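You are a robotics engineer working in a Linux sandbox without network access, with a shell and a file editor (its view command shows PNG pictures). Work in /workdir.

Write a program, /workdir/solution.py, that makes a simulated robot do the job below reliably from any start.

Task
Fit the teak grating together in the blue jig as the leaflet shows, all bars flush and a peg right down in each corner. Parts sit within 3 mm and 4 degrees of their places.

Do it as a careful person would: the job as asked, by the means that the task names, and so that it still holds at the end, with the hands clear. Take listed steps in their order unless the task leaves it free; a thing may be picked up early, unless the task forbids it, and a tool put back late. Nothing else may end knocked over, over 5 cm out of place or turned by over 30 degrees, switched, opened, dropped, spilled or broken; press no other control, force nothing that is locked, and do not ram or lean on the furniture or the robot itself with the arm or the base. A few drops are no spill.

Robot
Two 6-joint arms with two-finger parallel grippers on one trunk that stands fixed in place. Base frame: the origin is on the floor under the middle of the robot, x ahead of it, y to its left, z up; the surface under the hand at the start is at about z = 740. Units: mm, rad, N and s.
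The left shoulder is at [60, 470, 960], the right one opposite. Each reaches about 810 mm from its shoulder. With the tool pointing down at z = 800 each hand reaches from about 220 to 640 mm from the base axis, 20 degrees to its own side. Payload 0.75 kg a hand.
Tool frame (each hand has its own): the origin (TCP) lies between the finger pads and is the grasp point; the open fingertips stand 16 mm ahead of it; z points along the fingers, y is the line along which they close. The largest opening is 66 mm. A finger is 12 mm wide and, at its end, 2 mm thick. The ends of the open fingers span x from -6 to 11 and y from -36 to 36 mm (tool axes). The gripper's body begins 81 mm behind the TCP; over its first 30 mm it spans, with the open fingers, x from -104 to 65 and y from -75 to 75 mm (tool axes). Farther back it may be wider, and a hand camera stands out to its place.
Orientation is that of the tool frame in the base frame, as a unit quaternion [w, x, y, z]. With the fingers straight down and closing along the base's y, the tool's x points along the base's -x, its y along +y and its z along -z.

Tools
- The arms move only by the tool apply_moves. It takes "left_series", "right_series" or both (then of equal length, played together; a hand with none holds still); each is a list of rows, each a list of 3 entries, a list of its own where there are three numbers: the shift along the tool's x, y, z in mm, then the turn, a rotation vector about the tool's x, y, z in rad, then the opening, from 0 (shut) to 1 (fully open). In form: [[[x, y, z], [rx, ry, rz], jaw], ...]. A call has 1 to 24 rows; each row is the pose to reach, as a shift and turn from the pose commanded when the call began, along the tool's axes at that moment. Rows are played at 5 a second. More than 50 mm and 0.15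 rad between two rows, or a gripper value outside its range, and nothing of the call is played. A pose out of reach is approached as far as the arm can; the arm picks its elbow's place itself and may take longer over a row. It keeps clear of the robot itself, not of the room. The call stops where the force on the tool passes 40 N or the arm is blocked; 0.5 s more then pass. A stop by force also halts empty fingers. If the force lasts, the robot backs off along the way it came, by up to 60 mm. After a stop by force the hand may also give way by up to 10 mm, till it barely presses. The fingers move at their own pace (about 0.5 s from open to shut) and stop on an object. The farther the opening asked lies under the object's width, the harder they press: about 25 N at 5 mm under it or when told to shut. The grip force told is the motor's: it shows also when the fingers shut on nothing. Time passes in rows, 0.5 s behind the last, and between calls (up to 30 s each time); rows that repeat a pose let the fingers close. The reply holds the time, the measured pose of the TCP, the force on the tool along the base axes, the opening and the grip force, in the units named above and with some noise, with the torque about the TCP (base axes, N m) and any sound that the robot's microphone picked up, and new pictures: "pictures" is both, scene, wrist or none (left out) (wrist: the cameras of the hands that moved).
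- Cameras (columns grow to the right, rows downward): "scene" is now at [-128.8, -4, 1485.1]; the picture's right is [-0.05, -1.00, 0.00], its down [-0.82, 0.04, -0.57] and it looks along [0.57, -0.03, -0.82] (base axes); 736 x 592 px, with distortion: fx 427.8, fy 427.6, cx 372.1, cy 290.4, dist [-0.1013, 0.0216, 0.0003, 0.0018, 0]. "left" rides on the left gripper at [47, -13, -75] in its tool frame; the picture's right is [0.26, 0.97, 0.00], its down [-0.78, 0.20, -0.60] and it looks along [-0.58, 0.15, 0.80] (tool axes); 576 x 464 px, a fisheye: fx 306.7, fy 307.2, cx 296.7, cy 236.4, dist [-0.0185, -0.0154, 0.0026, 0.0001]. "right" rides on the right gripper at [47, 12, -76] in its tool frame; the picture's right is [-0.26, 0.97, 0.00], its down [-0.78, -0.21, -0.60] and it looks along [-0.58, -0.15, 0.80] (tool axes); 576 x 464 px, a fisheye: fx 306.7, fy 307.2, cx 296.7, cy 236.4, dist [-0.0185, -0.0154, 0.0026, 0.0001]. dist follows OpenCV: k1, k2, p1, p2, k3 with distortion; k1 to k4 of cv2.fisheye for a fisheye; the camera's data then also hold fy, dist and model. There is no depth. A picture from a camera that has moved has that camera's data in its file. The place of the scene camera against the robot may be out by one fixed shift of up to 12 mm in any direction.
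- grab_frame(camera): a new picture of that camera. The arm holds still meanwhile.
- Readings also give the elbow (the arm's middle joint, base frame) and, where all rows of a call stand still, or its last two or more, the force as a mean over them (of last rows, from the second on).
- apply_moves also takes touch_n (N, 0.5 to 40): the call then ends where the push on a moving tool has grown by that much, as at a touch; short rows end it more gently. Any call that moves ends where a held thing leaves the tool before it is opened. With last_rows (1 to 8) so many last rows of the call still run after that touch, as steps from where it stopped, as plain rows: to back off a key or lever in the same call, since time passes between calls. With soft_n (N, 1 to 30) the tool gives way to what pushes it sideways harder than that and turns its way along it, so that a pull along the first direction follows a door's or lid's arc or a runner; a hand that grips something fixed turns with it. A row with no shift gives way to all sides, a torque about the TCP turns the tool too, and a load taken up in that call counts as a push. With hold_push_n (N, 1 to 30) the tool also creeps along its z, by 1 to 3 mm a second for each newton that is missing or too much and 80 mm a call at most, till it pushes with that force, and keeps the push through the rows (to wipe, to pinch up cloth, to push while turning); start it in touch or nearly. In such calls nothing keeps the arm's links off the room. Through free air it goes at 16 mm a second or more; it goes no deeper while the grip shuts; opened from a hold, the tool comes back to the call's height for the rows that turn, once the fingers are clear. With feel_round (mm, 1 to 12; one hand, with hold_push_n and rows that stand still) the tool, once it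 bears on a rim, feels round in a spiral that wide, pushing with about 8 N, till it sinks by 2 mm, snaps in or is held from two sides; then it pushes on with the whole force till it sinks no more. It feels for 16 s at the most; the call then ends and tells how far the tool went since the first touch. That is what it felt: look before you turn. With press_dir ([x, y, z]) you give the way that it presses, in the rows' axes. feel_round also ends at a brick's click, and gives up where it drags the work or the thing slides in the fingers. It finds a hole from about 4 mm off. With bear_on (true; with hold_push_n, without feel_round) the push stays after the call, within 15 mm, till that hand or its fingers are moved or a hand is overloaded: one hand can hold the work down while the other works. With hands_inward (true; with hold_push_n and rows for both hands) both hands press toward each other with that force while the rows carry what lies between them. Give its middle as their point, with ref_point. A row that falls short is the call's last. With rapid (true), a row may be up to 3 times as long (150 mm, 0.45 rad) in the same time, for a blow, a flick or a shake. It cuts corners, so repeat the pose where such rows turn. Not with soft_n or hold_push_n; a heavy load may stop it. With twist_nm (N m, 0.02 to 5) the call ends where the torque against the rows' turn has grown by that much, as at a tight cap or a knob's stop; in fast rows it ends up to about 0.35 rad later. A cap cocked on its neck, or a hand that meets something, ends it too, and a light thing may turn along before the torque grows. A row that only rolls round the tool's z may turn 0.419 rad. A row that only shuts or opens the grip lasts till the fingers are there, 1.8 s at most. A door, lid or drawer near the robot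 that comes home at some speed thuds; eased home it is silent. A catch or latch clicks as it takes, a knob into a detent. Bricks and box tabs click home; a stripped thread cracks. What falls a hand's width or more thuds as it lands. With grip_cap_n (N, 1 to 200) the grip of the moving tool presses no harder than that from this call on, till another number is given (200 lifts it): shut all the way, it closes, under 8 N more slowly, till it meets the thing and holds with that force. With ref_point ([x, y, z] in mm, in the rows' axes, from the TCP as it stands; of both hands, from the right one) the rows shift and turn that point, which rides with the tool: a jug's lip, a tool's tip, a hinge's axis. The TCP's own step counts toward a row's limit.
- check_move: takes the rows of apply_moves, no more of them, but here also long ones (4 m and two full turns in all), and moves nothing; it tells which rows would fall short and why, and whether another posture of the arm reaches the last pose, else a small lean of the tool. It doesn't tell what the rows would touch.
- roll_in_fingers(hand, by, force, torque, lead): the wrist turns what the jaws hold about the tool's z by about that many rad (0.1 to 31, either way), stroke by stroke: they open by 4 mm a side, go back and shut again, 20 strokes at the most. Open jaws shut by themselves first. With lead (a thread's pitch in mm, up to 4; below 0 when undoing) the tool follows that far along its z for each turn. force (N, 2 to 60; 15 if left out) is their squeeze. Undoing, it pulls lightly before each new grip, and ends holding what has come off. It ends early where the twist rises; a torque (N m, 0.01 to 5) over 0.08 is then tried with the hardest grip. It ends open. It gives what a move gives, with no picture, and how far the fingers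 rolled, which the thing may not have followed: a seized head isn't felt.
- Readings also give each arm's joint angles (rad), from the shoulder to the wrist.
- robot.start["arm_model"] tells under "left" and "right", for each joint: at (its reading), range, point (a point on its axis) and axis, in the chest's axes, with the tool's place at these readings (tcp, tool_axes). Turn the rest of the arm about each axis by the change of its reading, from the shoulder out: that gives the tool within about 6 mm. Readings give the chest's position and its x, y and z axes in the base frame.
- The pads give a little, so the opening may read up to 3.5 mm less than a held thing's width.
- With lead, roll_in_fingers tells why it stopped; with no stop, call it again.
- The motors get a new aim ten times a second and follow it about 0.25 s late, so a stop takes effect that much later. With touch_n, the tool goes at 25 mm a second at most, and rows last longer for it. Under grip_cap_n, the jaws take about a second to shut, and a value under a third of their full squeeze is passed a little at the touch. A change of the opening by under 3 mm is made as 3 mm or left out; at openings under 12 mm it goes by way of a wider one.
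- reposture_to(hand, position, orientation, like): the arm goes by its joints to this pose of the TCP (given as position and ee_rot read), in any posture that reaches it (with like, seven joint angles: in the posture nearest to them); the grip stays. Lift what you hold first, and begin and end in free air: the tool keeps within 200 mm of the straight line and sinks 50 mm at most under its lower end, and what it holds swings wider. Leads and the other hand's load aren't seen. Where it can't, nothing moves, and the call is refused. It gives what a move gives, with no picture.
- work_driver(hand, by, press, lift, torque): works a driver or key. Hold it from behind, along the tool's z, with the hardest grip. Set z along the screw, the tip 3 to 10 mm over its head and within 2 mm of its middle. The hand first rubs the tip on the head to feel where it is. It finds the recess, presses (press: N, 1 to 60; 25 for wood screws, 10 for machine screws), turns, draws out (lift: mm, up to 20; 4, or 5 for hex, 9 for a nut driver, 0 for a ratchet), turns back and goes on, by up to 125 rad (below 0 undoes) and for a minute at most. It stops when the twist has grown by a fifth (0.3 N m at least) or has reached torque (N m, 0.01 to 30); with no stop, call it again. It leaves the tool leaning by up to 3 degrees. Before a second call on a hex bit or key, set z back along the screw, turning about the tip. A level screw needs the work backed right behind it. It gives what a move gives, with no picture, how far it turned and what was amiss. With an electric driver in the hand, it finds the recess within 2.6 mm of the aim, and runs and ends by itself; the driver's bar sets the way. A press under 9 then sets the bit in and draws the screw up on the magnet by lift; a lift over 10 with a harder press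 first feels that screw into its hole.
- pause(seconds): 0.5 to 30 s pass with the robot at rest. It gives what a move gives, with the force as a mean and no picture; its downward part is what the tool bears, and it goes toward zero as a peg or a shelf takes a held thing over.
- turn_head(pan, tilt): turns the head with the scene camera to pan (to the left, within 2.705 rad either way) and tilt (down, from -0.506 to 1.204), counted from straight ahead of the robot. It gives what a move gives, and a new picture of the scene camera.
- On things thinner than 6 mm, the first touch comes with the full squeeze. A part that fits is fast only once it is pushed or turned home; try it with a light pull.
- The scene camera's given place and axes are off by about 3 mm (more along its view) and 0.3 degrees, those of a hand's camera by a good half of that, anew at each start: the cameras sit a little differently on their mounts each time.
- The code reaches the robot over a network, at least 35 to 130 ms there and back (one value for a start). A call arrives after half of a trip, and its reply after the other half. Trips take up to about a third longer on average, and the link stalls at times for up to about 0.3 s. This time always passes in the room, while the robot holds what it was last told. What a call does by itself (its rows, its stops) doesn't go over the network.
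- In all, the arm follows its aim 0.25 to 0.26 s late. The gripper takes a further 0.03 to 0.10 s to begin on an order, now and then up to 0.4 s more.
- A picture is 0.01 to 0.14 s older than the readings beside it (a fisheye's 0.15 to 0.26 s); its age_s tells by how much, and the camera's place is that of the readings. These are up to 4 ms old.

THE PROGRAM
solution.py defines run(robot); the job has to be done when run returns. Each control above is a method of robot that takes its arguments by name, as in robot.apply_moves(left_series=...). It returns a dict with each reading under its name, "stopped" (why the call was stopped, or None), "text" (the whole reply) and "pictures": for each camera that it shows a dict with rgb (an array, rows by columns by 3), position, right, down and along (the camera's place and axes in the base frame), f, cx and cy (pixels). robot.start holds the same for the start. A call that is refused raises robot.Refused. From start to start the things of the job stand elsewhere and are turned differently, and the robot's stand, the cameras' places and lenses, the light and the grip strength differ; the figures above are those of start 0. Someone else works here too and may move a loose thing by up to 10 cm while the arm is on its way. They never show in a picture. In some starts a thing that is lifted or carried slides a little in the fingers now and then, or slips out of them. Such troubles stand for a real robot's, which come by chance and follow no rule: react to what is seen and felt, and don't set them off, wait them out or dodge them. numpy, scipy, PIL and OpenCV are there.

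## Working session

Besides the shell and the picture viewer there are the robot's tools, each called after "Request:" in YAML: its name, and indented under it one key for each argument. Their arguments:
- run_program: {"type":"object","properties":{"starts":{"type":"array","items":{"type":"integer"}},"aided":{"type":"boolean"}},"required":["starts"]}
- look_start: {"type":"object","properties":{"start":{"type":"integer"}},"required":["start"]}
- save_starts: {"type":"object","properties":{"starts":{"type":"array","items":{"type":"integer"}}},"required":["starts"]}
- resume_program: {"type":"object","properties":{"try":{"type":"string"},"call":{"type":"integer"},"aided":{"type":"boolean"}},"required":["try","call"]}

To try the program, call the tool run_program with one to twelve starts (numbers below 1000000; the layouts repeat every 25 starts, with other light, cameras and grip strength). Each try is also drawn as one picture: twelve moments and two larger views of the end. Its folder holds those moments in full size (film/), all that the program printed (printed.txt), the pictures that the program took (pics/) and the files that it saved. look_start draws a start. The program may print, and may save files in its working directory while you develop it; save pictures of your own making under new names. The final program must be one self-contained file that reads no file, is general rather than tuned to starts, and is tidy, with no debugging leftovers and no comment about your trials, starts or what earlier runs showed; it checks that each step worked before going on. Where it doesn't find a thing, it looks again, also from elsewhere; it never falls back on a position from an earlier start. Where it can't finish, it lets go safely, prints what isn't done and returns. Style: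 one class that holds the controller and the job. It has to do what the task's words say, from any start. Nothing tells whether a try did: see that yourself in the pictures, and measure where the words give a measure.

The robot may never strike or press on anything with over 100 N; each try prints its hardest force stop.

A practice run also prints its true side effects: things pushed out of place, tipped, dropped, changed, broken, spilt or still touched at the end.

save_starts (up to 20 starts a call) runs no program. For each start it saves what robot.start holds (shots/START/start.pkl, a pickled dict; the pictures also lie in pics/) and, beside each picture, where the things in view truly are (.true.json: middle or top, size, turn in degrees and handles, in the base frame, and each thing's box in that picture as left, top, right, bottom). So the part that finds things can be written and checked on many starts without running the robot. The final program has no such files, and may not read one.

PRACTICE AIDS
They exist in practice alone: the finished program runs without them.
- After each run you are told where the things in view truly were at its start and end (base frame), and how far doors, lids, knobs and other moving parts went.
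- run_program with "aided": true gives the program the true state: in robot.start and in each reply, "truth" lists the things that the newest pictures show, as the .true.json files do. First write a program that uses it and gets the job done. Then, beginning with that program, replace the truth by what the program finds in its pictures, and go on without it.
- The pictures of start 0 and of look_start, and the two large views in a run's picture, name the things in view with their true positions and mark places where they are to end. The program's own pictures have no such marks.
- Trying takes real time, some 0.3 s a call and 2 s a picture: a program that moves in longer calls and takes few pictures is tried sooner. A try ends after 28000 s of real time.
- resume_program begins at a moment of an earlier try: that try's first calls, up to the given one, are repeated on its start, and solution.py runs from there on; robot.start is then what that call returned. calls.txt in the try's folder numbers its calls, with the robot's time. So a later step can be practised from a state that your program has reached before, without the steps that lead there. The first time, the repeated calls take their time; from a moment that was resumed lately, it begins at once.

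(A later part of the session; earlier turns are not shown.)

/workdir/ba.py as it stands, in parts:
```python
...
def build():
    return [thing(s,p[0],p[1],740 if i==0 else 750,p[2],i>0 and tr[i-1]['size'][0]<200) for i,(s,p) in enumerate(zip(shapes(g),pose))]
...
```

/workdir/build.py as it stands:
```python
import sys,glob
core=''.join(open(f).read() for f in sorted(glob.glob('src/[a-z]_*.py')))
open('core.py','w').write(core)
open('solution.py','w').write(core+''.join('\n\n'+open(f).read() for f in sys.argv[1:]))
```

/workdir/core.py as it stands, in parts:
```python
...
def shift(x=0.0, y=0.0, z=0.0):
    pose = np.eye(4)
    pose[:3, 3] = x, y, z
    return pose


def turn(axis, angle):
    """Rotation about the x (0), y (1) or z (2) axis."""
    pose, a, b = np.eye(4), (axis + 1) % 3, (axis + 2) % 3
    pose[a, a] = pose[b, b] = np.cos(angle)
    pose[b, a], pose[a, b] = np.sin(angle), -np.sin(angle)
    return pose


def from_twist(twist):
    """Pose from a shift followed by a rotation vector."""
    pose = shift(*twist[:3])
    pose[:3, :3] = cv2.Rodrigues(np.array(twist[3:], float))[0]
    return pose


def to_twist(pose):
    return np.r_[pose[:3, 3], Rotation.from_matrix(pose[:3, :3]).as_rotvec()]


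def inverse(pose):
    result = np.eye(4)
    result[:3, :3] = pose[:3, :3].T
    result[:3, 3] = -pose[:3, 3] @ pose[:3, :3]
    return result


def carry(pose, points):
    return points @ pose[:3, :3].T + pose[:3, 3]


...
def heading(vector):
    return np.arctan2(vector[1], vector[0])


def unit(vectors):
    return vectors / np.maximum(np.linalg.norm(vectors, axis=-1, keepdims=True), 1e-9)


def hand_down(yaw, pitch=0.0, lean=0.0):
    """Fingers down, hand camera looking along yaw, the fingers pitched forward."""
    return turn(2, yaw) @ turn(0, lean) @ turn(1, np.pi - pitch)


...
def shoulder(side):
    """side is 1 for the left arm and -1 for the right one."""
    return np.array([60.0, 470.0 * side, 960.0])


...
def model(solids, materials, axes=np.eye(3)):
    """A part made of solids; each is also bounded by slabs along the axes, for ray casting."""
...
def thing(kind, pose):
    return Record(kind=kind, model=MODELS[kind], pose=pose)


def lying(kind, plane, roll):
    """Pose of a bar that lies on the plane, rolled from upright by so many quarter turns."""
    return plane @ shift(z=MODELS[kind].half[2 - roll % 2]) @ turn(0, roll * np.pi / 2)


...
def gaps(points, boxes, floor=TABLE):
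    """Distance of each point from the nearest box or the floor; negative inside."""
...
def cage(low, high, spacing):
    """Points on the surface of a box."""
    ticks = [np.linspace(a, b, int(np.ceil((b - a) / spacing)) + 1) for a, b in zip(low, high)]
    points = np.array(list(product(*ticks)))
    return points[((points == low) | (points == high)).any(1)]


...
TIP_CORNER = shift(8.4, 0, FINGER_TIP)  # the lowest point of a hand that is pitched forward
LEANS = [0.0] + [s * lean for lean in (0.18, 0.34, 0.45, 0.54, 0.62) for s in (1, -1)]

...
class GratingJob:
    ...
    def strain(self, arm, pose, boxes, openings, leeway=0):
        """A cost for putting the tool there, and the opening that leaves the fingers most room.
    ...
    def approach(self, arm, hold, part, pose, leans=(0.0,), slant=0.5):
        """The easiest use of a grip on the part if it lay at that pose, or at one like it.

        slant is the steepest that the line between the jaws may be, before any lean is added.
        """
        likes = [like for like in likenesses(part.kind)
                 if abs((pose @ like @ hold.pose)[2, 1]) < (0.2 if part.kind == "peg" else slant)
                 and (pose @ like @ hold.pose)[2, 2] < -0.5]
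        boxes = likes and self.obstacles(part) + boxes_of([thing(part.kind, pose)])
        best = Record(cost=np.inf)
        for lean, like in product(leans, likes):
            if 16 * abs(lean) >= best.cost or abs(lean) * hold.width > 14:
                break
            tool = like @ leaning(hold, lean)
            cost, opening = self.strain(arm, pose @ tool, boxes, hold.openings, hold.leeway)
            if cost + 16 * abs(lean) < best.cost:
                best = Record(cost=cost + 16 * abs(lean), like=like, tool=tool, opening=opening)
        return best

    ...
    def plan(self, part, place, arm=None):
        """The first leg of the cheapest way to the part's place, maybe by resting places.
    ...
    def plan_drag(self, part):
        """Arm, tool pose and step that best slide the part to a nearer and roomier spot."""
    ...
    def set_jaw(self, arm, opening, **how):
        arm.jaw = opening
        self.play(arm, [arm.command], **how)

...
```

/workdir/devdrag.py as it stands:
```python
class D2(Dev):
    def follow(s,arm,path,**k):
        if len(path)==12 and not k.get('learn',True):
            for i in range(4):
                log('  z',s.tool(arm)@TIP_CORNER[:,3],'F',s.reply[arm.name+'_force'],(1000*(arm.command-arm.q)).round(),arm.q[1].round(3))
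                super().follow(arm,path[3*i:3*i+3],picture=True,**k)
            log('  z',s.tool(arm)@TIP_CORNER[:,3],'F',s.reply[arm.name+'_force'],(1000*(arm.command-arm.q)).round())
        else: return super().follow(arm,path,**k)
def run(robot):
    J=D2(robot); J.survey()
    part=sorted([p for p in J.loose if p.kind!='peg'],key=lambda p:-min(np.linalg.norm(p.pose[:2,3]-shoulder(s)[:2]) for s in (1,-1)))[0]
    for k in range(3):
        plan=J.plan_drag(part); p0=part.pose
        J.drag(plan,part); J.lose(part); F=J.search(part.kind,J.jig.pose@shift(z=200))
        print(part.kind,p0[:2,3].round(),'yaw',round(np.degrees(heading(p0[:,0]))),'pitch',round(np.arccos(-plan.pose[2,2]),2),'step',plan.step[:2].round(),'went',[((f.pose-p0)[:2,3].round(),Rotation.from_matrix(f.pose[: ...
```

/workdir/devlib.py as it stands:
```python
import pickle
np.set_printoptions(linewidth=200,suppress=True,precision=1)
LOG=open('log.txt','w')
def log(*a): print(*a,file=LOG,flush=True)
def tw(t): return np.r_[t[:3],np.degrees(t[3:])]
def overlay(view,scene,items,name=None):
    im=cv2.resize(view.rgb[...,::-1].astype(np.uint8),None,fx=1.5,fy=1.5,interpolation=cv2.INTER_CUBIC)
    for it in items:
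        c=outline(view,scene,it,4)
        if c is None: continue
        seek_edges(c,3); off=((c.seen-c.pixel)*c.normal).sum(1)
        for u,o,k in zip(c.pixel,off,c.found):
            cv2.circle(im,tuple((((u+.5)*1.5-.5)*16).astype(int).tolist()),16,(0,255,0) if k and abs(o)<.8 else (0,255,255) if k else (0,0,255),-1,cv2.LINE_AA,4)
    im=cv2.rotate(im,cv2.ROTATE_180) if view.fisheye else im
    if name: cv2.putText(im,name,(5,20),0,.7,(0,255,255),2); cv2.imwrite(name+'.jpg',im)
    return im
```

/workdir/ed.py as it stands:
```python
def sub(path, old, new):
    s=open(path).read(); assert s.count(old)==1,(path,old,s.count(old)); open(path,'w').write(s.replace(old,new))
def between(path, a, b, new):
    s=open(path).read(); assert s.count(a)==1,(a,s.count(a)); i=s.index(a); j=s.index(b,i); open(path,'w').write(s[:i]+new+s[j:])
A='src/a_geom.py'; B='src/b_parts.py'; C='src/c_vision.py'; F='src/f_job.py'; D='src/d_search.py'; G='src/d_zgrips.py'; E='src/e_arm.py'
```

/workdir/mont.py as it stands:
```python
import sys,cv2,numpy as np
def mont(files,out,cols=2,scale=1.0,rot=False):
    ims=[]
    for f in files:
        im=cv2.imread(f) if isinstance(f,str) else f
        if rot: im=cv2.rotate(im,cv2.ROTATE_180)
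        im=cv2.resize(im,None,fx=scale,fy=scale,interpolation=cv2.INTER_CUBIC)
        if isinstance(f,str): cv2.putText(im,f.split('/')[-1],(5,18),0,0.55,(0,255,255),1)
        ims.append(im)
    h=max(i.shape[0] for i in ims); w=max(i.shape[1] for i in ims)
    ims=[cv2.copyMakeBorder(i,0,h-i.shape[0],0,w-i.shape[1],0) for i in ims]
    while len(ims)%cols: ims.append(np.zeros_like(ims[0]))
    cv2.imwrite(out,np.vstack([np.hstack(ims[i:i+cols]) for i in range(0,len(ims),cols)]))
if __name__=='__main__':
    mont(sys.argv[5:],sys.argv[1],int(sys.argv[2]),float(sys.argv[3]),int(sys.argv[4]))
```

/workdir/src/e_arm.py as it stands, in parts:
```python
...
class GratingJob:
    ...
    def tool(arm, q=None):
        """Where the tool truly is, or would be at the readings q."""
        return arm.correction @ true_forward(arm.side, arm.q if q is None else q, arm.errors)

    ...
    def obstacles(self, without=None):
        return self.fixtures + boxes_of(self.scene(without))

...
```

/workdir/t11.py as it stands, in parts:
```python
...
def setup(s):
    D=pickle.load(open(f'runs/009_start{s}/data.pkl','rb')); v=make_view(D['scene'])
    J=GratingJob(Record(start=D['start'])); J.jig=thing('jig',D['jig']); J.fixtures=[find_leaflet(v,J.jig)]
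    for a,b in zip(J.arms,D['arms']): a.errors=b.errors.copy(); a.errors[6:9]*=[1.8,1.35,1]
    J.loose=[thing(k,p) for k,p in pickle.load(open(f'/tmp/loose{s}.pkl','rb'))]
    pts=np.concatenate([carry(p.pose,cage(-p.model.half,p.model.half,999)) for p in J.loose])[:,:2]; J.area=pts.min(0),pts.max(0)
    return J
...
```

```bash
cd /workdir && grep "DRAG\|  z " runs/024_start8/log.txt | cut -c1-150
```

```text
DRAG cross slat [ 754.  -261.7  750. ] right [ -0.3 -60.    0. ] pitch 0.85 cost 26.2 call 17
  z [ 755.5 -254.1  762.4    1. ] F [-4.9, -1.7, 8.7] [-0.  8. -3. -5.  1.  5.] 1.086
  z [ 757.6 -270.2  762.2    1. ] F [15.6, 3.3, -2.4] [  0. -31.  -2.   3.  -2.   1.] 1.073
  z [ 759.5 -283.3  762.3    1. ] F [14.1, 2.9, -2.0] [ -3. -40.  17.  34. -10. -33.] 1.066
  z [ 758.2 -298.9  762.3    1. ] F [12.4, 2.4, -1.5] [ -2. -34.   3.   4.  -1.  -1.] 1.046
  z [ 759.2 -313.2  762.3    1. ] F [10.5, 1.0, -3.0] [ -4. -37.  11.  36.  -2. -38.]
DRAG cross slat [ 752.1 -258.1  750. ] right [ -0.5 -60.    0. ] pitch 0.85 cost 26.2 call 34
  z [ 754.3 -252.2  762.     1. ] F [-13.7, -3.6, 10.5] [ 0.  9. -6.  1. 13.  4.] 1.086
  z [ 757.  -266.3  762.2    1. ] F [14.3, 4.6, -2.5] [ -3. -34.   2.  10.  -5. -13.] 1.077
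  z [ 757.1 -280.5  762.1    1. ] F [12.8, 2.3, -2.1] [ -6. -35.   3.  40.  -1. -45.] 1.061
  z [ 757.  -296.7  762.2    1. ] F [13.3, 1.3, -2.0] [ -2. -34.   2. -13.  -5.  14.] 1.046
  z [ 758.1 -311.2  762.1    1. ] F [12.7, 0.4, -2.4] [ -3. -38.  10.   4.  -5.  -4.]
DRAG cross slat [ 752.  -257.9  750. ] right [ -0.5 -60.    0. ] pitch 0.85 cost 26.2 call 51
  z [ 755.6 -251.4  762.1    1. ] F [-8.0, -1.1, 9.3] [-1.  8. -4.  6.  6. -7.] 1.091
  z [ 758.3 -265.9  762.1    1. ] F [16.2, 2.7, -2.2] [ -2. -38.   8.   2.  -5.  -1.] 1.081
  z [ 757.3 -281.1  762.     1. ] F [14.5, 3.0, -1.8] [ -4. -34.  -1.  11.   1. -13.] 1.061
  z [ 757.9 -296.4  761.9    1. ] F [13.4, 3.4, -1.6] [ -3. -36.   1.  -2.   4.   2.] 1.049
  z [ 758.7 -311.8  762.2    1. ] F [9.9, 1.8, -2.8] [ -3. -38.   8.  17.  -1. -25.]
```

```bash
cd /workdir && python - <<'E'
from ed import *
between(F,'    def plan_drag','    # ------------------------------------------------------------------------ handling','''    def plan_drag(self, part):
        """Arm, tool pose and step that best slide the part to a nearer and roomier spot.

        The pads are pressed on it; a hand pitched too far for that hooks over its far edge.
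        """
        boxes, half, options = self.obstacles(part), part.model.half, []
        skin = carry(part.pose, cage(-half, half, 10))
        skin[:, 2] = np.maximum(skin[:, 2], skin[:, 2].min() + 4)
        top = part.pose[:3, 3] + [0, 0, abs(part.pose[2, :3]) @ np.where(half < 20, half, 0)]
        for bearing, length in product(np.arange(12) * np.pi / 6, (30, 60)):
            way = turn(2, heading(part.pose[:, half.argmax()]) + bearing)[:3, 0]
            rooms = [gaps(skin + way * distance, boxes, -np.inf) for distance in np.linspace(0, length, 9)]
            if min(room.min() for room in rooms) < min(rooms[0].min(), 2) - 1:
                continue
            for arm, pitch in product(self.arms, (0.2, 0.6, 0.8, 0.95)):
                outward, hook = (top - shoulder(arm.side))[:2], pitch > 0.7
                if hook and (abs(np.sin(bearing)) < 0.9 or way[:2] @ unit(outward) > -0.8):
                    continue
                point = top - way * (half[1] + 7 if hook else half[1] / 2)
                pose = shift(*point) @ hand_down(heading(outward), pitch) @ inverse(TIP_CORNER)
                cost = sum(self.strain(arm, shift(*way * distance) @ pose, boxes, [0])[0] for distance in (0, length))
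                cost += max(np.linalg.norm(outward + way[:2] * length) - 560, 0) / 4
                cost += 2 * pitch - np.minimum(rooms[-1], 25).mean()
                options.append(Record(cost=cost, arm=arm, pose=pose, step=way * length))
        return min(options, key=lambda option: option.cost, default=Record(cost=np.inf))

''')
E
sed -i 's/range(3):/range(2):/' devdrag.py; python build.py devlib.py devrun.py devdrag.py; cat > t22.py <<'E'
from t11 import *
for s in (0,2,4,7,8,11):
    J=setup(s); part=sorted([p for p in J.loose if p.kind!='peg'],key=lambda p:-min(np.linalg.norm(p.pose[:2,3]-shoulder(s)[:2]) for s in (1,-1)))[0]
    for L in (J.loose,[part]):
        J.loose=L; p=J.plan_drag(part); print(s,part.kind,part.pose[:2,3],round(p.cost,1),*((p.step,np.arccos(-p.pose[2,2]).round(2)) if p.cost<1e9 else ()))
J=setup(2); part=thing('cross slat',lying('cross slat',shift(742,-194,740)@turn(2,2.0),3)); J.loose=[part]; p=J.plan_drag(part); print(p.cost)
E
python t22.py
```

```text
0 cross slat [ 756.4 -432.1] 0.1 [-58.1 -14.8   0. ] 0.6
0 cross slat [ 756.4 -432.1] 0.1 [-58.1 -14.8   0. ] 0.6
2 cross slat [ 729.1 -201.1] inf
2 cross slat [ 729.1 -201.1] inf
4 cross slat [ 752.2 -331.8] 15.4 [-30.   -1.4   0. ] 0.8
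4 cross slat [ 752.2 -331.8] 15.4 [-30.   -1.4   0. ] 0.8
7 cross slat [ 712.5 -291.8] -1.5 [-43.8 -41.    0. ] 0.6
7 cross slat [ 712.5 -291.8] -4.0 [-58.4 -13.6   0. ] 0.6
8 cross slat [ 754.  -261.7] 19.8 [-30.    0.1   0. ] 0.8
8 cross slat [ 754.  -261.7] 16.5 [-60.    0.3   0. ] 0.8
11 cross slat [ 727.2 -442.7] -8.0 [-59.8  -5.4   0. ] 0.6
11 cross slat [ 727.2 -442.7] -8.0 [-59.8  -5.4   0. ] 0.6
inf
```

```bash
cd /workdir && python - <<'E'
from ed import *
sub(F,'''            if min(room.min() for room in rooms) < min(rooms[0].min(), 2) - 1:
                continue
''','''            squeeze = min(rooms[0].min(), 2) - min(np.min(rooms), 2)
''')
sub(F,'cost += 2 * pitch - np','cost += 2 * pitch + squeeze - np')
E
python build.py devlib.py devrun.py devdrag.py; python t22.py | sed -n '3,6p;13p'
```

```text
2 cross slat [ 729.1 -201.1] 36.4 [-29.   -7.5   0. ] 0.8
2 cross slat [ 729.1 -201.1] 36.4 [-29.   -7.5   0. ] 0.8
4 cross slat [ 752.2 -331.8] 15.4 [-30.   -1.4   0. ] 0.8
4 cross slat [ 752.2 -331.8] 15.4 [-30.   -1.4   0. ] 0.8
inf
```

Request:
run_program:
  starts: [4,2]

```text
start 4: the program ran to its end; ended at 168 s after 53 calls; force stops 0; side effects: none; picture: runs/025_start4/film.png
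truly, at the start (base frame, mm): long frame rail middle [681.0, 466.0, 750.0], turned 162.0 degrees; long bearer middle [549.0, 215.0, 750.0], turned -1.0 degrees; long bearer middle [591.0, 176.0, 750.0], turned 178.0 degrees; long frame rail middle [510.0, 276.0, 750.0], turned -4.0 degrees; short frame rail middle [452.0, -360.0, 750.0], turned -88.0 degrees; cross slat middle [401.0, -241.0, 750.0], turned -88.0 degrees; cross slat middle [522.0, -313.0, 750.0], turned -85.0 degrees; cross slat middle [743.0, -321.0, 750.0], turned -87.0 degrees; cross slat middle [641.0, -387.0, 750.0], turned -98.0 degrees; short frame rail middle [579.0, -415.0, 750.0], turned -85.0 degrees; oak peg middle [372.0, 129.0, 755.0], turned -129.0 degrees; oak peg middle [444.0, 9.0, 755.0], turned 6.0 degrees; oak peg middle [358.0, 43.0, 755.0], turned -168.0 degrees; oak peg middle [369.0, -15.0, 755.0], turned 159.0 degrees
truly, at the end (base frame, mm): long frame rail middle [681.0, 466.0, 750.0], turned 162.0 degrees; long bearer middle [549.0, 215.0, 750.0], turned -1.0 degrees; long bearer middle [591.0, 176.0, 750.0], turned 178.0 degrees; long frame rail middle [510.0, 276.0, 750.0], turned -4.0 degrees; short frame rail middle [452.0, -360.0, 750.0], turned -88.0 degrees; cross slat middle [401.0, -241.0, 750.0], turned -88.0 degrees; cross slat middle [522.0, -313.0, 750.0], turned -85.0 degrees; cross slat middle [699.0, -362.0, 750.0], turned -88.0 degrees; cross slat middle [641.0, -387.0, 750.0], turned -98.0 degrees; short frame rail middle [579.0, -415.0, 750.0], turned -85.0 degrees; oak peg middle [372.0, 129.0, 755.0], turned -129.0 degrees; oak peg middle [444.0, 9.0, 755.0], turned 6.0 degrees; oak peg middle [358.0, 43.0, 755.0], turned -168.0 degrees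; oak peg middle [369.0, -15.0, 755.0], turned 159.0 degrees; grating leaflet middle [896.0, -128.0, 873.0], turned -97.0 degrees; glue block middle [990.0, -430.0, 755.0], turned -78.0 degrees
cross slat [ 752. -332.] yaw 93 pitch 0.8 step [-30.  -1.] went [(array([-29.,  -1.]), array([93., -0., -0.]))]
cross slat [ 723. -333.] yaw 93 pitch 0.6 step [-27. -54.] went [(array([-18., -39.]), array([92., -0., -0.]))]

start 2: the program ran to its end; ended at 170 s after 56 calls; force stops 0; side effects: none; picture: runs/025_start2/film.png
truly, at the start (base frame, mm): long frame rail middle [584.0, 338.0, 750.0], turned -5.0 degrees; long bearer middle [527.0, 207.0, 750.0], turned -5.0 degrees; long bearer middle [581.0, 469.0, 750.0], turned -13.0 degrees; long frame rail middle [550.0, 280.0, 750.0], turned 0.0 degrees; short frame rail middle [438.0, -300.0, 750.0], turned -89.0 degrees; cross slat middle [377.0, -147.0, 750.0], turned 94.0 degrees; cross slat middle [520.0, -304.0, 750.0], turned 84.0 degrees; cross slat middle [375.0, -439.0, 750.0], turned 88.0 degrees; cross slat middle [718.0, -204.0, 750.0], turned 105.0 degrees; short frame rail middle [602.0, -357.0, 750.0], turned -102.0 degrees; oak peg middle [434.0, 115.0, 755.0], turned -166.0 degrees; oak peg middle [371.0, -4.0, 755.0], turned -138.0 degrees; oak peg middle [430.0, -117.0, 755.0], turned -39.0 degrees; oak peg middle [415.0, -174.0, 755.0], turned -52.0 degrees
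truly, at the end (base frame, mm): long frame rail middle [584.0, 338.0, 750.0], turned -5.0 degrees; long bearer middle [527.0, 207.0, 750.0], turned -5.0 degrees; long bearer middle [581.0, 469.0, 750.0], turned -13.0 degrees; long frame rail middle [550.0, 280.0, 750.0], turned 0.0 degrees; short frame rail middle [438.0, -300.0, 750.0], turned -89.0 degrees; cross slat middle [377.0, -147.0, 750.0], turned 94.0 degrees; cross slat middle [520.0, -304.0, 750.0], turned 84.0 degrees; cross slat middle [375.0, -439.0, 750.0], turned 88.0 degrees; cross slat middle [697.0, -265.0, 750.0], turned 91.0 degrees; short frame rail middle [602.0, -357.0, 750.0], turned -102.0 degrees; oak peg middle [434.0, 115.0, 755.0], turned -166.0 degrees; oak peg middle [371.0, -4.0, 755.0], turned -138.0 degrees; oak peg middle [430.0, -117.0, 755.0], turned -39.0 degrees; oak peg middle [415.0, -174.0, 755.0], turned -52.0 degrees
cross slat [ 729. -201.] yaw 105 pitch 0.8 step [-29.  -8.] went [(array([-26.,  -4.]), array([92., -0., -0.]))]
cross slat [ 703. -205.] yaw 92 pitch 0.6 step [  2. -60.] went [(array([  4., -56.]), array([91.,  0., -0.]))]
```

```bash
cd /workdir && python - <<'E'
from ed import *
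sub(G,'(0.18, 0.34, 0.45, 0.54, 0.62)','(0.18, 0.34, 0.45)')
sub(F,'abs(lean) * hold.width > 14','abs(lean) * hold.width > 10.5')
E
cat > devstress.py <<'E'
MAXT=30
class Stress(Dev):
    hit=-1; mode=None; P=(0.25,0.15,0.15)
    def take(s,plan):
        super().take(plan); s.mode=None; arm=plan.arm
        if s.hit==len(s.fitted): return
        s.mode=s.rng.choice(['lift','way','place',''],p=[*s.P,1-sum(s.P)])
        if s.mode=='lift':
            part=arm.held; a0=s.rng.uniform(.6,.95)*s.rng.choice([-1,1])*(0.3 if part.kind=='peg' else 1)
            for a in (a0,-a0,a0*.7,-a0*.7,0):
                pose=shift(z=5)@part.pose@turn(0,a)@inverse(arm.grip)
                if np.isfinite(s.strain(arm,pose,s.obstacles(part),[66])[0]): break
            t=s.tool(arm); s.move(arm,*[t@from_twist(to_twist(inverse(t)@pose)*k/8) for k in range(1,9)]); s.drop(arm,f'lift {a:.1f}')
    def drop(s,arm,why):
        s.hit=len(s.fitted); s.mode=None; log('DROP',why,arm.held.pose[:3,3]); arm.held=None
        s.set_jaw(arm,min(66,arm.opening+16)); s.set_jaw(arm,0); raise RuntimeError('dropped')
    def move(s,arm,*poses,**how):
        if arm.held and s.mode in('way','place'):
            n=len(poses) if s.mode=='place' else max(1,int(len(poses)*s.rng.uniform(.3,.95)))
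            super().move(arm,*poses[:n]); s.drop(arm,s.mode)
        return super().move(arm,*poses,**how)
def run(robot):
    J=Stress(robot); J.rng=np.random.default_rng(int(robot.start['pictures']['scene']['rgb'].sum())+SEED)
    try: J.run()
    except SystemExit: print('gave up')
    finally: print('legs',J.legs,'seats',J.seats,'troubles',J.troubles,'fitted',len(J.fitted))
SEED=0
E
python build.py devlib.py devrun.py devstress.py; python t11.py 1 0 0 1 3 9 10 11
```

```text
0 [516. -58.] 24s L100/0.05(9)>R96/0.45(4) L L L | R50/0.05(6)>L50/0.05(2) R R R R R46/0.45l0.18(8) | L R L R
1 [ 479. -105.] 32s L100/0.05(6)>R50/0.05(1) L L L | R R50/0.05l0.33(8) R R R R | L R R R2/1.57(14)>R0/0.78(5)
3 [520. -56.] 18s L100/0.05(9)>R96/0.45(4) L L L | R50/0.05(6)>L50/0.05(2) R50/0.05l0.33(8) R R R R | L R L R
9 [528.  42.] 31s Lt100/0.45(9) L L L | R50/0.05(6)>L50/0.05(2) R R50/0.05(6)>L50/0.05(2) R50/0.05(5)>L50/0.05(1) R R48/0.25l0.33(11) | L R L L
10 [ 470. -104.] 30s L100/0.05(6)>R50/0.05(1) L L L42/0.75l0.18(6) | R R R R R R | L R R R2/1.57(14)>R0/0.78(5)
11 [519. -60.] 35s L100/0.05(9)>R96/0.45(5) L L L42/0.75l0.18(7) | R50/0.05(6)>L50/0.05(2) R R R R R50/0.05l0.43(11) | L R L R
```

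Request:
run_program:
  starts: [25,26,33,34]
  aided: true

```text
start 25: the program ran to its end; ended at 1982 s after 715 calls; force stops 0; side effects: none; picture: runs/026_start25/film.png
truly, at the start (base frame, mm): long frame rail middle [544.0, 458.0, 750.0], turned 178.0 degrees; long bearer middle [620.0, 349.0, 750.0], turned 20.0 degrees; long bearer middle [367.0, 254.0, 750.0], turned 80.0 degrees; long frame rail middle [566.0, 219.0, 750.0], turned 5.0 degrees; short frame rail middle [406.0, -381.0, 750.0], turned -91.0 degrees; cross slat middle [330.0, -278.0, 750.0], turned -89.0 degrees; cross slat middle [462.0, -420.0, 750.0], turned -93.0 degrees; cross slat middle [514.0, -415.0, 750.0], turned -90.0 degrees; cross slat middle [752.0, -430.0, 750.0], turned -46.0 degrees; short frame rail middle [573.0, -386.0, 750.0], turned -85.0 degrees; oak peg middle [348.0, 15.0, 755.0], turned -90.0 degrees; oak peg middle [381.0, -53.0, 755.0], turned -30.0 degrees; oak peg middle [326.0, -124.0, 755.0], turned 51.0 degrees; oak peg middle [486.0, -279.0, 755.0], turned 47.0 degrees
truly, at the end (base frame, mm): long frame rail middle [596.0, -60.0, 762.0], turned 90.0 degrees; long bearer middle [540.0, -60.0, 762.0], turned -90.0 degrees; long bearer middle [490.0, -60.0, 762.0], turned 90.0 degrees; long frame rail middle [434.0, -60.0, 762.0], turned -90.0 degrees; short frame rail middle [515.0, 71.0, 762.0], turned 0.0 degrees; cross slat middle [514.0, -82.0, 767.0], turned 0.0 degrees; cross slat middle [514.0, -35.0, 762.0], turned 180.0 degrees; cross slat middle [515.0, 15.0, 762.0], turned -180.0 degrees; cross slat middle [752.0, -430.0, 750.0], turned -46.0 degrees; short frame rail middle [515.0, -191.0, 762.0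], turned -180.0 degrees; oak peg middle [348.0, 15.0, 755.0], turned -90.0 degrees; oak peg middle [381.0, -53.0, 755.0], turned -30.0 degrees; oak peg middle [326.0, -124.0, 755.0], turned 51.0 degrees; oak peg middle [486.0, -279.0, 755.0], turned 47.0 degrees; grating leaflet middle [776.0, -81.0, 873.0], turned -83.0 degrees
long frame rail: dropped
long frame rail: dropped
long bearer: dropped
long bearer: it slipped out of the fingers
long bearer: dropped
short frame rail: dropped
short frame rail: dropped
cross slat: it does not lie as it was put
cross slat: it is not where it was
cross slat: dropped
cross slat: it does not lie as it was put
cross slat: it is not where it was
cross slat: it is not where it was
cross slat: it is not where it was
cross slat: dropped
cross slat: it does not lie as it was put
cross slat: it does not lie as it was put
cross slat: dropped
gave up
legs 26 seats 24 troubles 18 fitted 8

start 26: the program ran to its end; ended at 1121 s after 334 calls; force stops 0; side effects: none; picture: runs/026_start26/film.png
truly, at the start (base frame, mm): long frame rail middle [448.0, 233.0, 750.0], turned 1.0 degrees; long bearer middle [495.0, 97.0, 750.0], turned 4.0 degrees; long bearer middle [525.0, 356.0, 750.0], turned 32.0 degrees; long frame rail middle [445.0, 177.0, 750.0], turned -2.0 degrees; short frame rail middle [379.0, -463.0, 750.0], turned -96.0 degrees; cross slat middle [277.0, -472.0, 750.0], turned -80.0 degrees; cross slat middle [464.0, -442.0, 750.0], turned 75.0 degrees; cross slat middle [626.0, -448.0, 750.0], turned -88.0 degrees; cross slat middle [577.0, -469.0, 750.0], turned 85.0 degrees; short frame rail middle [685.0, -346.0, 750.0], turned 97.0 degrees; oak peg middle [283.0, 28.0, 755.0], turned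 175.0 degrees; oak peg middle [334.0, -57.0, 745.0], turned -90.0 degrees; oak peg middle [258.0, -52.0, 755.0], turned 150.0 degrees; oak peg middle [324.0, -239.0, 755.0], turned -44.0 degrees
truly, at the end (base frame, mm): long frame rail middle [546.0, -110.0, 762.0], turned -90.0 degrees; long bearer middle [490.0, -110.0, 762.0], turned -90.0 degrees; long bearer middle [440.0, -110.0, 762.0], turned -90.0 degrees; long frame rail middle [384.0, -110.0, 762.0], turned -90.0 degrees; short frame rail middle [580.0, -433.0, 777.0], turned 145.0 degrees; cross slat middle [277.0, -472.0, 750.0], turned -80.0 degrees; cross slat middle [471.0, -445.0, 750.0], turned 79.0 degrees; cross slat middle [626.0, -463.0, 750.0], turned -92.0 degrees; cross slat middle [576.0, -471.0, 750.0], turned 86.0 degrees; oak peg middle [283.0, 28.0, 755.0], turned 175.0 degrees; oak peg middle [334.0, -57.0, 745.0], turned -90.0 degrees; oak peg middle [258.0, -52.0, 755.0], turned 150.0 degrees; oak peg middle [324.0, -239.0, 755.0], turned -44.0 degrees; grating leaflet middle [717.0, -420.0, 785.0], turned -71.0 degrees; pu glue bottle middle [890.0, -670.0, 820.0], turned -105.0 degrees
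long frame rail: dropped
long frame rail: dropped
long bearer: dropped
long bearer: dropped
long bearer: it slipped out of the fingers
short frame rail: it slipped out of the fingers
short frame rail: the fingers did not shut on it
short frame rail: it is not where it was
short frame rail: dropped
short frame rail: it is not where it was
gave up
legs 14 seats 4 troubles 10 fitted 4

start 33: the program ran to its end; ended at 600 s after 228 calls; force stops 0; side effects: none; picture: runs/026_start33/film.png
truly, at the start (base frame, mm): long frame rail middle [505.0, 439.0, 750.0], turned 0.0 degrees; long bearer middle [574.0, 297.0, 750.0], turned -6.0 degrees; long bearer middle [497.0, 518.0, 750.0], turned -177.0 degrees; long frame rail middle [560.0, 384.0, 750.0], turned -1.0 degrees; short frame rail middle [466.0, -255.0, 750.0], turned -89.0 degrees; cross slat middle [397.0, -168.0, 750.0], turned 88.0 degrees; cross slat middle [508.0, -230.0, 750.0], turned -90.0 degrees; cross slat middle [570.0, -289.0, 750.0], turned -88.0 degrees; cross slat middle [735.0, -257.0, 750.0], turned 89.0 degrees; short frame rail middle [642.0, -207.0, 750.0], turned -107.0 degrees; oak peg middle [425.0, 185.0, 755.0], turned -155.0 degrees; oak peg middle [349.0, 181.0, 755.0], turned -148.0 degrees; oak peg middle [338.0, 96.0, 755.0], turned 95.0 degrees; oak peg middle [364.0, -27.0, 755.0], turned 131.0 degrees
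truly, at the end (base frame, mm): long frame rail middle [646.0, 90.0, 762.0], turned 90.0 degrees; long bearer middle [590.0, 90.0, 762.0], turned -90.0 degrees; long bearer middle [540.0, 90.0, 762.0], turned 90.0 degrees; long frame rail middle [484.0, 90.0, 762.0], turned -90.0 degrees; short frame rail middle [444.0, -278.0, 765.0], turned -132.0 degrees; cross slat middle [345.0, -236.0, 749.0], turned 165.0 degrees; cross slat middle [487.0, -230.0, 750.0], turned -46.0 degrees; cross slat middle [570.0, -289.0, 750.0], turned -88.0 degrees; cross slat middle [735.0, -257.0, 750.0], turned 89.0 degrees; short frame rail middle [565.0, 221.0, 762.0], turned 0.0 degrees; oak peg middle [425.0, 185.0, 755.0], turned -155.0 degrees; oak peg middle [349.0, 181.0, 755.0], turned -148.0 degrees; oak peg middle [338.0, 96.0, 755.0], turned 95.0 degrees; oak peg middle [364.0, -27.0, 755.0], turned 131.0 degrees
long frame rail: dropped
long bearer: dropped
short frame rail: dropped
short frame rail: there is no free way for the arm
short frame rail: there is no free way for the arm
short frame rail: there is no free way for the arm
short frame rail: there is no free way for the arm
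short frame rail: there is no free way for the arm
short frame rail: there is no free way for the arm
short frame rail: there is no free way for the arm
short frame rail: there is no free way for the arm
short frame rail: there is no free way for the arm
short frame rail: there is no free way for the arm
short frame rail: there is no free way for the arm
short frame rail: there is no free way for the arm
short frame rail: there is no free way for the arm
Stopped: there is no free way for the arm
Not fitted: short frame rail, cross slat, cross slat, cross slat, cross slat, peg, peg, peg, peg
legs 10 seats 7 troubles 3 fitted 5

start 34: the program ran to its end; ended at 2133 s after 747 calls; force stops 0; side effects: none; picture: runs/026_start34/film.png
truly, at the start (base frame, mm): long frame rail middle [499.0, 414.0, 750.0], turned 0.0 degrees; long bearer middle [457.0, 251.0, 750.0], turned -4.0 degrees; long bearer middle [522.0, 554.0, 750.0], turned -150.0 degrees; long frame rail middle [455.0, 330.0, 750.0], turned 0.0 degrees; short frame rail middle [401.0, -268.0, 750.0], turned -94.0 degrees; cross slat middle [323.0, -282.0, 750.0], turned -97.0 degrees; cross slat middle [452.0, -294.0, 750.0], turned -93.0 degrees; cross slat middle [495.0, -246.0, 750.0], turned 88.0 degrees; cross slat middle [692.0, -337.0, 750.0], turned 107.0 degrees; short frame rail middle [588.0, -243.0, 750.0], turned -77.0 degrees; oak peg middle [303.0, 183.0, 755.0], turned -48.0 degrees; oak peg middle [307.0, 148.0, 755.0], turned 71.0 degrees; oak peg middle [310.0, 10.0, 755.0], turned -42.0 degrees; oak peg middle [309.0, 39.0, 755.0], turned -140.0 degrees
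truly, at the end (base frame, mm): long frame rail middle [434.0, 40.0, 762.0], turned -90.0 degrees; long bearer middle [490.0, 40.0, 762.0], turned -90.0 degrees; long bearer middle [540.0, 40.0, 762.0], turned 90.0 degrees; long frame rail middle [596.0, 40.0, 762.0], turned 90.0 degrees; short frame rail middle [515.0, 171.0, 762.0], turned 0.0 degrees; cross slat middle [515.0, 15.0, 762.0], turned 0.0 degrees; cross slat middle [515.0, 65.0, 762.0], turned 0.0 degrees; cross slat middle [515.0, 115.0, 762.0], turned -180.0 degrees; cross slat middle [514.0, -35.0, 762.0], turned 180.0 degrees; short frame rail middle [515.0, -91.0, 762.0], turned -180.0 degrees; oak peg middle [303.0, 183.0, 755.0], turned -48.0 degrees; oak peg middle [307.0, 148.0, 755.0], turned 71.0 degrees; oak peg middle [298.0, 26.0, 745.0], turned 107.0 degrees; oak peg middle [309.0, 39.0, 755.0], turned -141.0 degrees
long frame rail: dropped
long bearer: dropped
short frame rail: dropped
cross slat: it does not lie as it was put
cross slat: dropped
cross slat: it does not lie as it was put
cross slat: dropped
cross slat: it is not where it was
cross slat: dropped
cross slat: it does not lie as it was put
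cross slat: it does not lie as it was put
peg: dropped
solution.py:1615: UserWarning: Gimbal lock detected. Setting third angle to zero since it is not possible to uniquely determine all angles.
  if not self.install(kind, self.jig.pose @ place):
peg: it is not where it was
peg: the fingers did not shut on it
peg: it is not where it was
peg: out of reach
Not fitted: peg, peg, peg, peg
legs 28 seats 22 troubles 15 fitted 10
```

View /workdir/runs/026_start26/film.png

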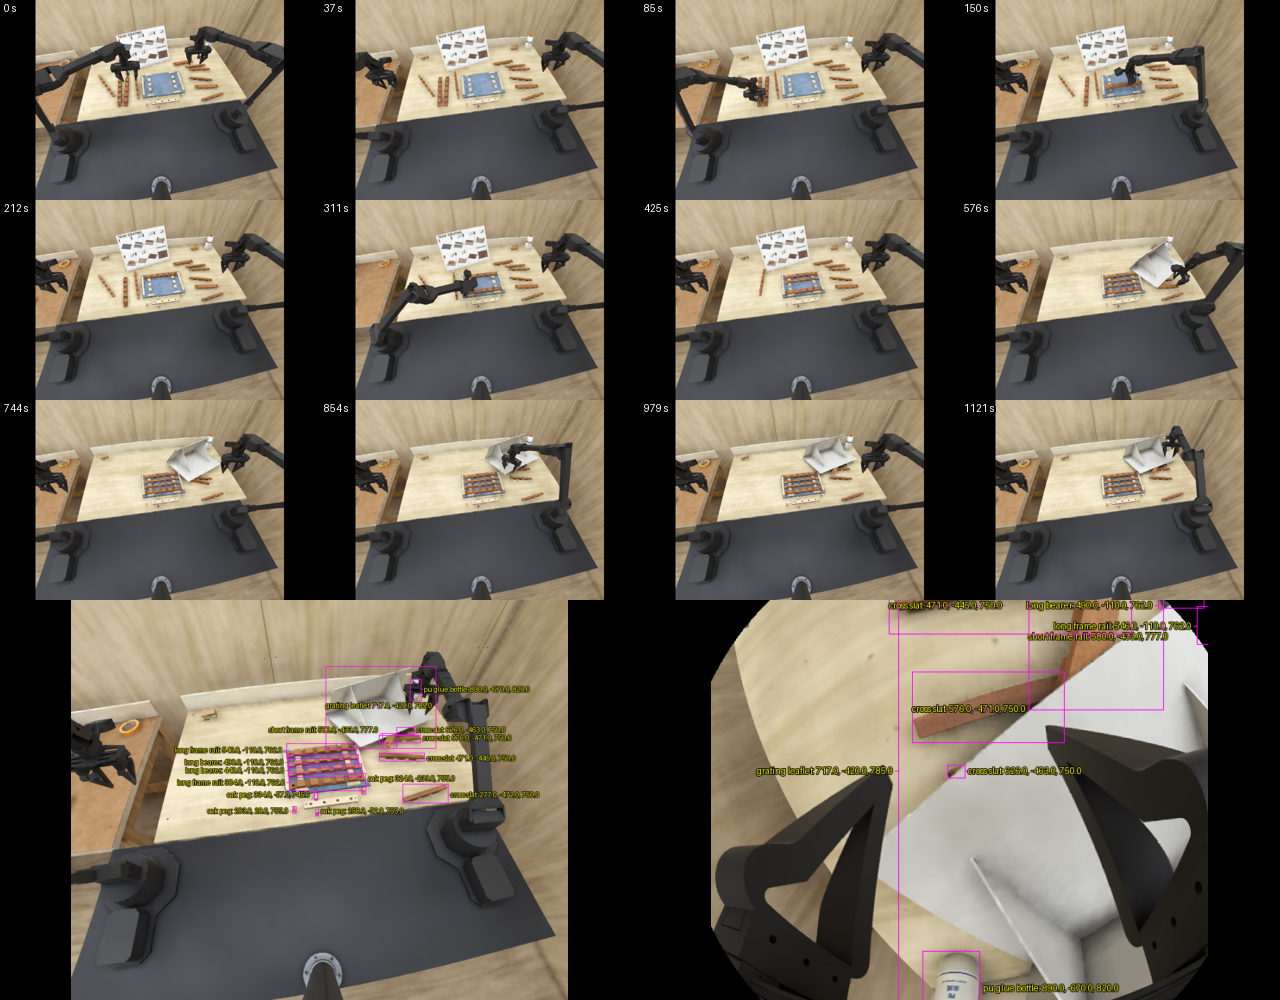

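```bash
cd /workdir && cat > lg.sh <<'E'
grep -h "TAKE\|TROUBLE\|FOUND\|ROUND\|DROP\|DRAG\|SHOW\|left \[\|left  \[\|STOP" runs/$1/log.txt | sed -e 's/array//g; s/  */ /g; s/\[ /[/g; s/\. / /g; s/\.,/,/g; s/\.\]/]/g; s/\.0\b//g; s/ F \[[^]]*\]//; s/long frame rail/LR/; s/short frame rail/SR/; s/long bearer/LB/; s/cross slat/CS/' | cut -c1-${2:-190}
E
bash lg.sh 026_start26
```

```text
TAKE 0 LR [450.3 236.1 750 ] roll 0 left STAGE cost 6.1 at [-99.5 0 0.6] pitch 0.05 w 30 lean 0 call 17 t64
DROP place [416.7 -107.4 791.9]
TROUBLE dropped at [416.7 -107.4 791.9] call 27
ROUND 1 [416.7 -107.4] [([411, -109, 770], -89, 0)]
FOUND [(([414, -108, 770]), ([91, 0, -0]), '819/843')]
TAKE 0 LR [414.5 -107.9 770 ] roll 0 right final cost 0.7 at [-49.5 0 0.6] pitch 0.05 w 30 lean -0 call 36 t129
 left [0 -0 0.2 0.6 -0.5 -0.9] 443/496 dist 1.9
TAKE 1 LR [446.5 180.1 750 ] roll 0 left final cost 1.2 at [-47.5 0 0.9] pitch 0.25 w 30 lean -0 call 60 t186
DROP lift 0.6 [444.7 180.6 788.3]
TROUBLE dropped at [444.7 180.6 788.3] call 70
ROUND 2 [443.6 190.4] [([442, 187, 750], 1, 0)]
FOUND [(([445, 188, 750]), ([1, -0, 0]), '900/931')]
TAKE 1 LR [445.1 188.1 750 ] roll 0 left final cost 1.1 at [-47.5 0 0.9] pitch 0.25 w 30 lean 0 call 79 t233
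 left [-0.3 0.3 -0.6 -0.5 0.1 -0.1] 520/593 dist 0.8
TAKE 2 LB [497 98.6 750 ] roll 0 left final cost 3.8 at [-95.5 0 1.2] pitch 0.45 w 18 lean -0 call 103 t288
DROP lift 0.7 [494.2 104 787.7]
TROUBLE dropped at [494.2 104 787.7] call 113
ROUND 3 [491.3 111.5] [([489, 109, 750], 4, 0)]
FOUND [(([492, 110, 750]), ([4, -0, 0]), '852/898')]
TAKE 2 LB [492.3 109.8 750 ] roll 0 left final cost 3.8 at [-95.5 0 1.2] pitch 0.45 w 18 lean 0 call 122 t342
 left [0.3 -0.2 -0.3 -0 -0.7 -0.2] 270/323 dist 1
TAKE 3 LB [527 360 750] roll 0 left final cost 1.9 at [-45.5 0 1.2] pitch 0.45 w 18 lean 0 call 143 t394
DROP way [549.2 216.8 839.8]
TROUBLE dropped at [549.2 216.8 839.8] call 153
ROUND 4 [547.9 219.5] [([545, 216, 750], -5, 0)]
FOUND [(([549, 217, 750]), ([175, -0, 0]), '961/1015')]
TAKE 3 LB [548.7 217.1 750 ] roll 0 left final cost 3.3 at [-97.5 0 0.9] pitch 0.25 w 18 lean -0 call 162 t446
 !!STOP stopped in row 17 (left hand): the held thing left the tool; the comma 469.5 call 169
TROUBLE it slipped out of the fingers at [474.6 -71 790.8] call 170
ROUND 5 [474.6 -71 ] [([530, 38, 772], -31, 8)]
FOUND [(([533, 39, 772]), ([149, 4, 10]), '458/523')]
TAKE 3 LB [533.4 38.9 771.6] roll 0 left final cost 2.9 at [-97.5 0 0.9] pitch 0.25 w 18 lean -0.18 call 180 t515
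 left [0.4 -0.1 -0 0.3 -0.2 1.3] 403/461 dist 1.5
TAKE 4 SR [382.3 -464.3 750 ] roll 0 right final cost 2.9 at [-47.5 0 0.9] pitch 0.25 w 30 lean 0 call 204 t570
 !!STOP stopped in row 8 (right hand): the held thing left the tool; the comma 591.4 call 214
TROUBLE it slipped out of the fingers at [496.2 -363.1 806.5] call 215
ROUND 6 [496.2 -363.1] [([439, -407, 757], -114, 42)]
ROUND 7 [561.7 -401.2] [([439, -407, 757], -114, 42)]
FOUND [(([442, -409, 752]), ([67, 1, -27]), '350/609')]
TAKE 4 SR [442.2 -409 751.8] roll 0 right final cost 7.9 at [-45.5 0 1.2] pitch 0.45 w 30 lean -0.46 call 229 t645
TROUBLE the fingers did not shut on it at [445.5 -407.2 751.8] call 237
ROUND 8 [445.5 -407.2] [([444, -408, 755], -112, 90)]
FOUND [(([429, -455, 756]), ([68, 0, -91]), '312/519')]
TAKE 4 SR [429.2 -455.2 756.2] roll 1 right TIP cost 7.3 at [-49.5 0 0.6] pitch 0.05 w 20 lean -0.01 call 249 t724
TROUBLE it is not where it was at [429.2 -455.2 756.2] call 250
ROUND 9 [429.2 -455.2] [([444, -408, 755], -112, 90)]
FOUND [(([449, -409, 756]), ([68, 0, -91]), '428/540')]
TAKE 4 SR [448.8 -408.9 755.8] roll 1 right TIP cost 7.3 at [-49.5 0 0.6] pitch 0.05 w 20 lean -0.02 call 256 t763
DROP way [582.8 -441.9 786.4]
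TROUBLE dropped at [582.8 -441.9 786.4] call 266
ROUND 10 [582.8 -441.9] [([581, -432, 776], 141, 7)]
ROUND 11 [561.7 -401.2] [([581, -432, 776], 141, 7)]
ROUND 12 [561.7 -570.3] [([581, -432, 776], 141, 7)]
ROUND 13 [715.9 -401.2] [([580, -433, 777], 145, 9)]
ROUND 14 [407.5 -401.2] [([580, -433, 777], 145, 9)]
FOUND [(([588, -473, 748]), ([84, 0, 14]), '193/336')]
TAKE 4 SR [588.3 -473.2 748.2] roll 0 right final cost 3.6 at [-47.5 0 0.9] pitch 0.25 w 30 lean 0.25 call 295 t955
TROUBLE it is not where it was at [588.3 -473.2 748.2] call 297
ROUND 15 [588.3 -473.2] [([579, -433, 776], 145, 7)]
ROUND 16 [561.7 -401.2] [([579, -433, 776], 145, 7)]
ROUND 17 [561.7 -570.3] [([579, -433, 776], 145, 7)]
ROUND 18 [715.9 -401.2] [([580, -433, 777], 145, 9)]
ROUND 19 [715.9 -570.3] [([580, -433, 777], 145, 9)]
```

```bash
cd /workdir && grep -A9 "call 162" runs/026_start26/log.txt | cut -c1-140; grep -A8 "call 170" runs/026_start26/log.txt | cut -c1-100 | tail -6; ls runs/026_start26/pics | grep scene.png | tr '\n' ' '; ls runs/026_start26/film
```

```text
TAKE 3 long bearer [548.7 217.1 750. ] roll 0 left final cost 3.3 at [-97.5   0.    0.9] pitch 0.25 w 18.0 lean -0.0 call 162 t446
      l054 t457 cam [-0.8  0.8 -1.2  0.1  0.1  0. ] jig 74/75 part 317/352 
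      l055 t459 cam [-0.4  0.7  0.5 -0.   0.2  0. ] jig 33/33 part 338/355 
      aim 1.5 [0.7 0.7] h 6.9
      l056 t465 cam [-0.4  0.4  0.2  0.  -0.  -0. ] jig 83/84 part 293/309 [-0.1  0.   0.6 -0.2 -0.4  0.3]
  took opening 17.2 [ 0.6  0.   0.4 -0.2 -0.   0.3]
   !!STOP stopped in row 17 (left hand): the held thing left the tool; the comma 469.5 call 169
TROUBLE it slipped out of the fingers at [474.6 -71.  790.8] call 170
SEARCH long bearer [474.6 -71. ] missing 1
      l057 t487 cam [ 1.   0.3  1.   0.1 -0.1  0.1] jig 277/306 part 293/309 
      l058 t494 cam [ 2.6  0.9  1.9 -0.   0.1  0. ] jig 335/342 part 293/309 
      l059 t498 cam [ 0.2 -0.2  0.1  0.   0.  -0.1] jig 249/254 part 293/309 
      l060 t502 cam [2.4 1.4 0.9 0.2 0.  0. ] jig 323/336 part 293/309 
ROUND 5 [474.6 -71. ] [([530.0, 38.0, 772.0], -31.0, 8)]
FOUND [(array([533.,  39., 772.]), array([149.,   4.,  10.]), '458/523')]
TAKE 3 long bearer [533.4  38.9 771.6] roll 0 left final cost 2.9 at [-97.5   0.    0.9] pitch 0.25 
000_scene.png 006_scene.png 046_scene.png 100_scene.png 150_scene.png 196_scene.png 215_scene.png 264_scene.png 292_scene.png 301_scene.png 322_scene.png 354_scene.png 00_0s.png
01_37s.png
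02_85s.png
03_150s.png
04_212s.png
05_311s.png
06_425s.png
07_576s.png
08_744s.png
09_854s.png
10_979s.png
11_1121s.png
```

```bash
cd /workdir && R=runs/026_start26; python mont.py v/m1.jpg 3 0.62 0 $R/pics/196_scene.png $R/pics/215_scene.png $R/pics/264_scene.png $R/l056.jpg $R/l057.jpg $R/l060.jpg; ls $R/pics | grep png | awk -F_ '$1>194 && $1<266' | tr '\n' ' '
```

```text
196_scene.png 197_left.png 199_left.png 200_left.png 201_left.png 202_left.png 204_left.png 205_left.png 208_left.png 209_left.png 213_left.png 215_scene.png 216_right.png 218_right.png 219_right.png 220_right.png 223_left.png 224_left.png 225_left.png 228_left.png 229_left.png 230_left.png 231_left.png 232_left.png 233_left.png 234_left.png 236_left.png 238_left.png 242_left.png 243_left.png 245_left.png 248_right.png 250_right.png 251_right.png 252_right.png 253_right.png 257_right.png 262_right.png 264_scene.png 265_right.png 
```

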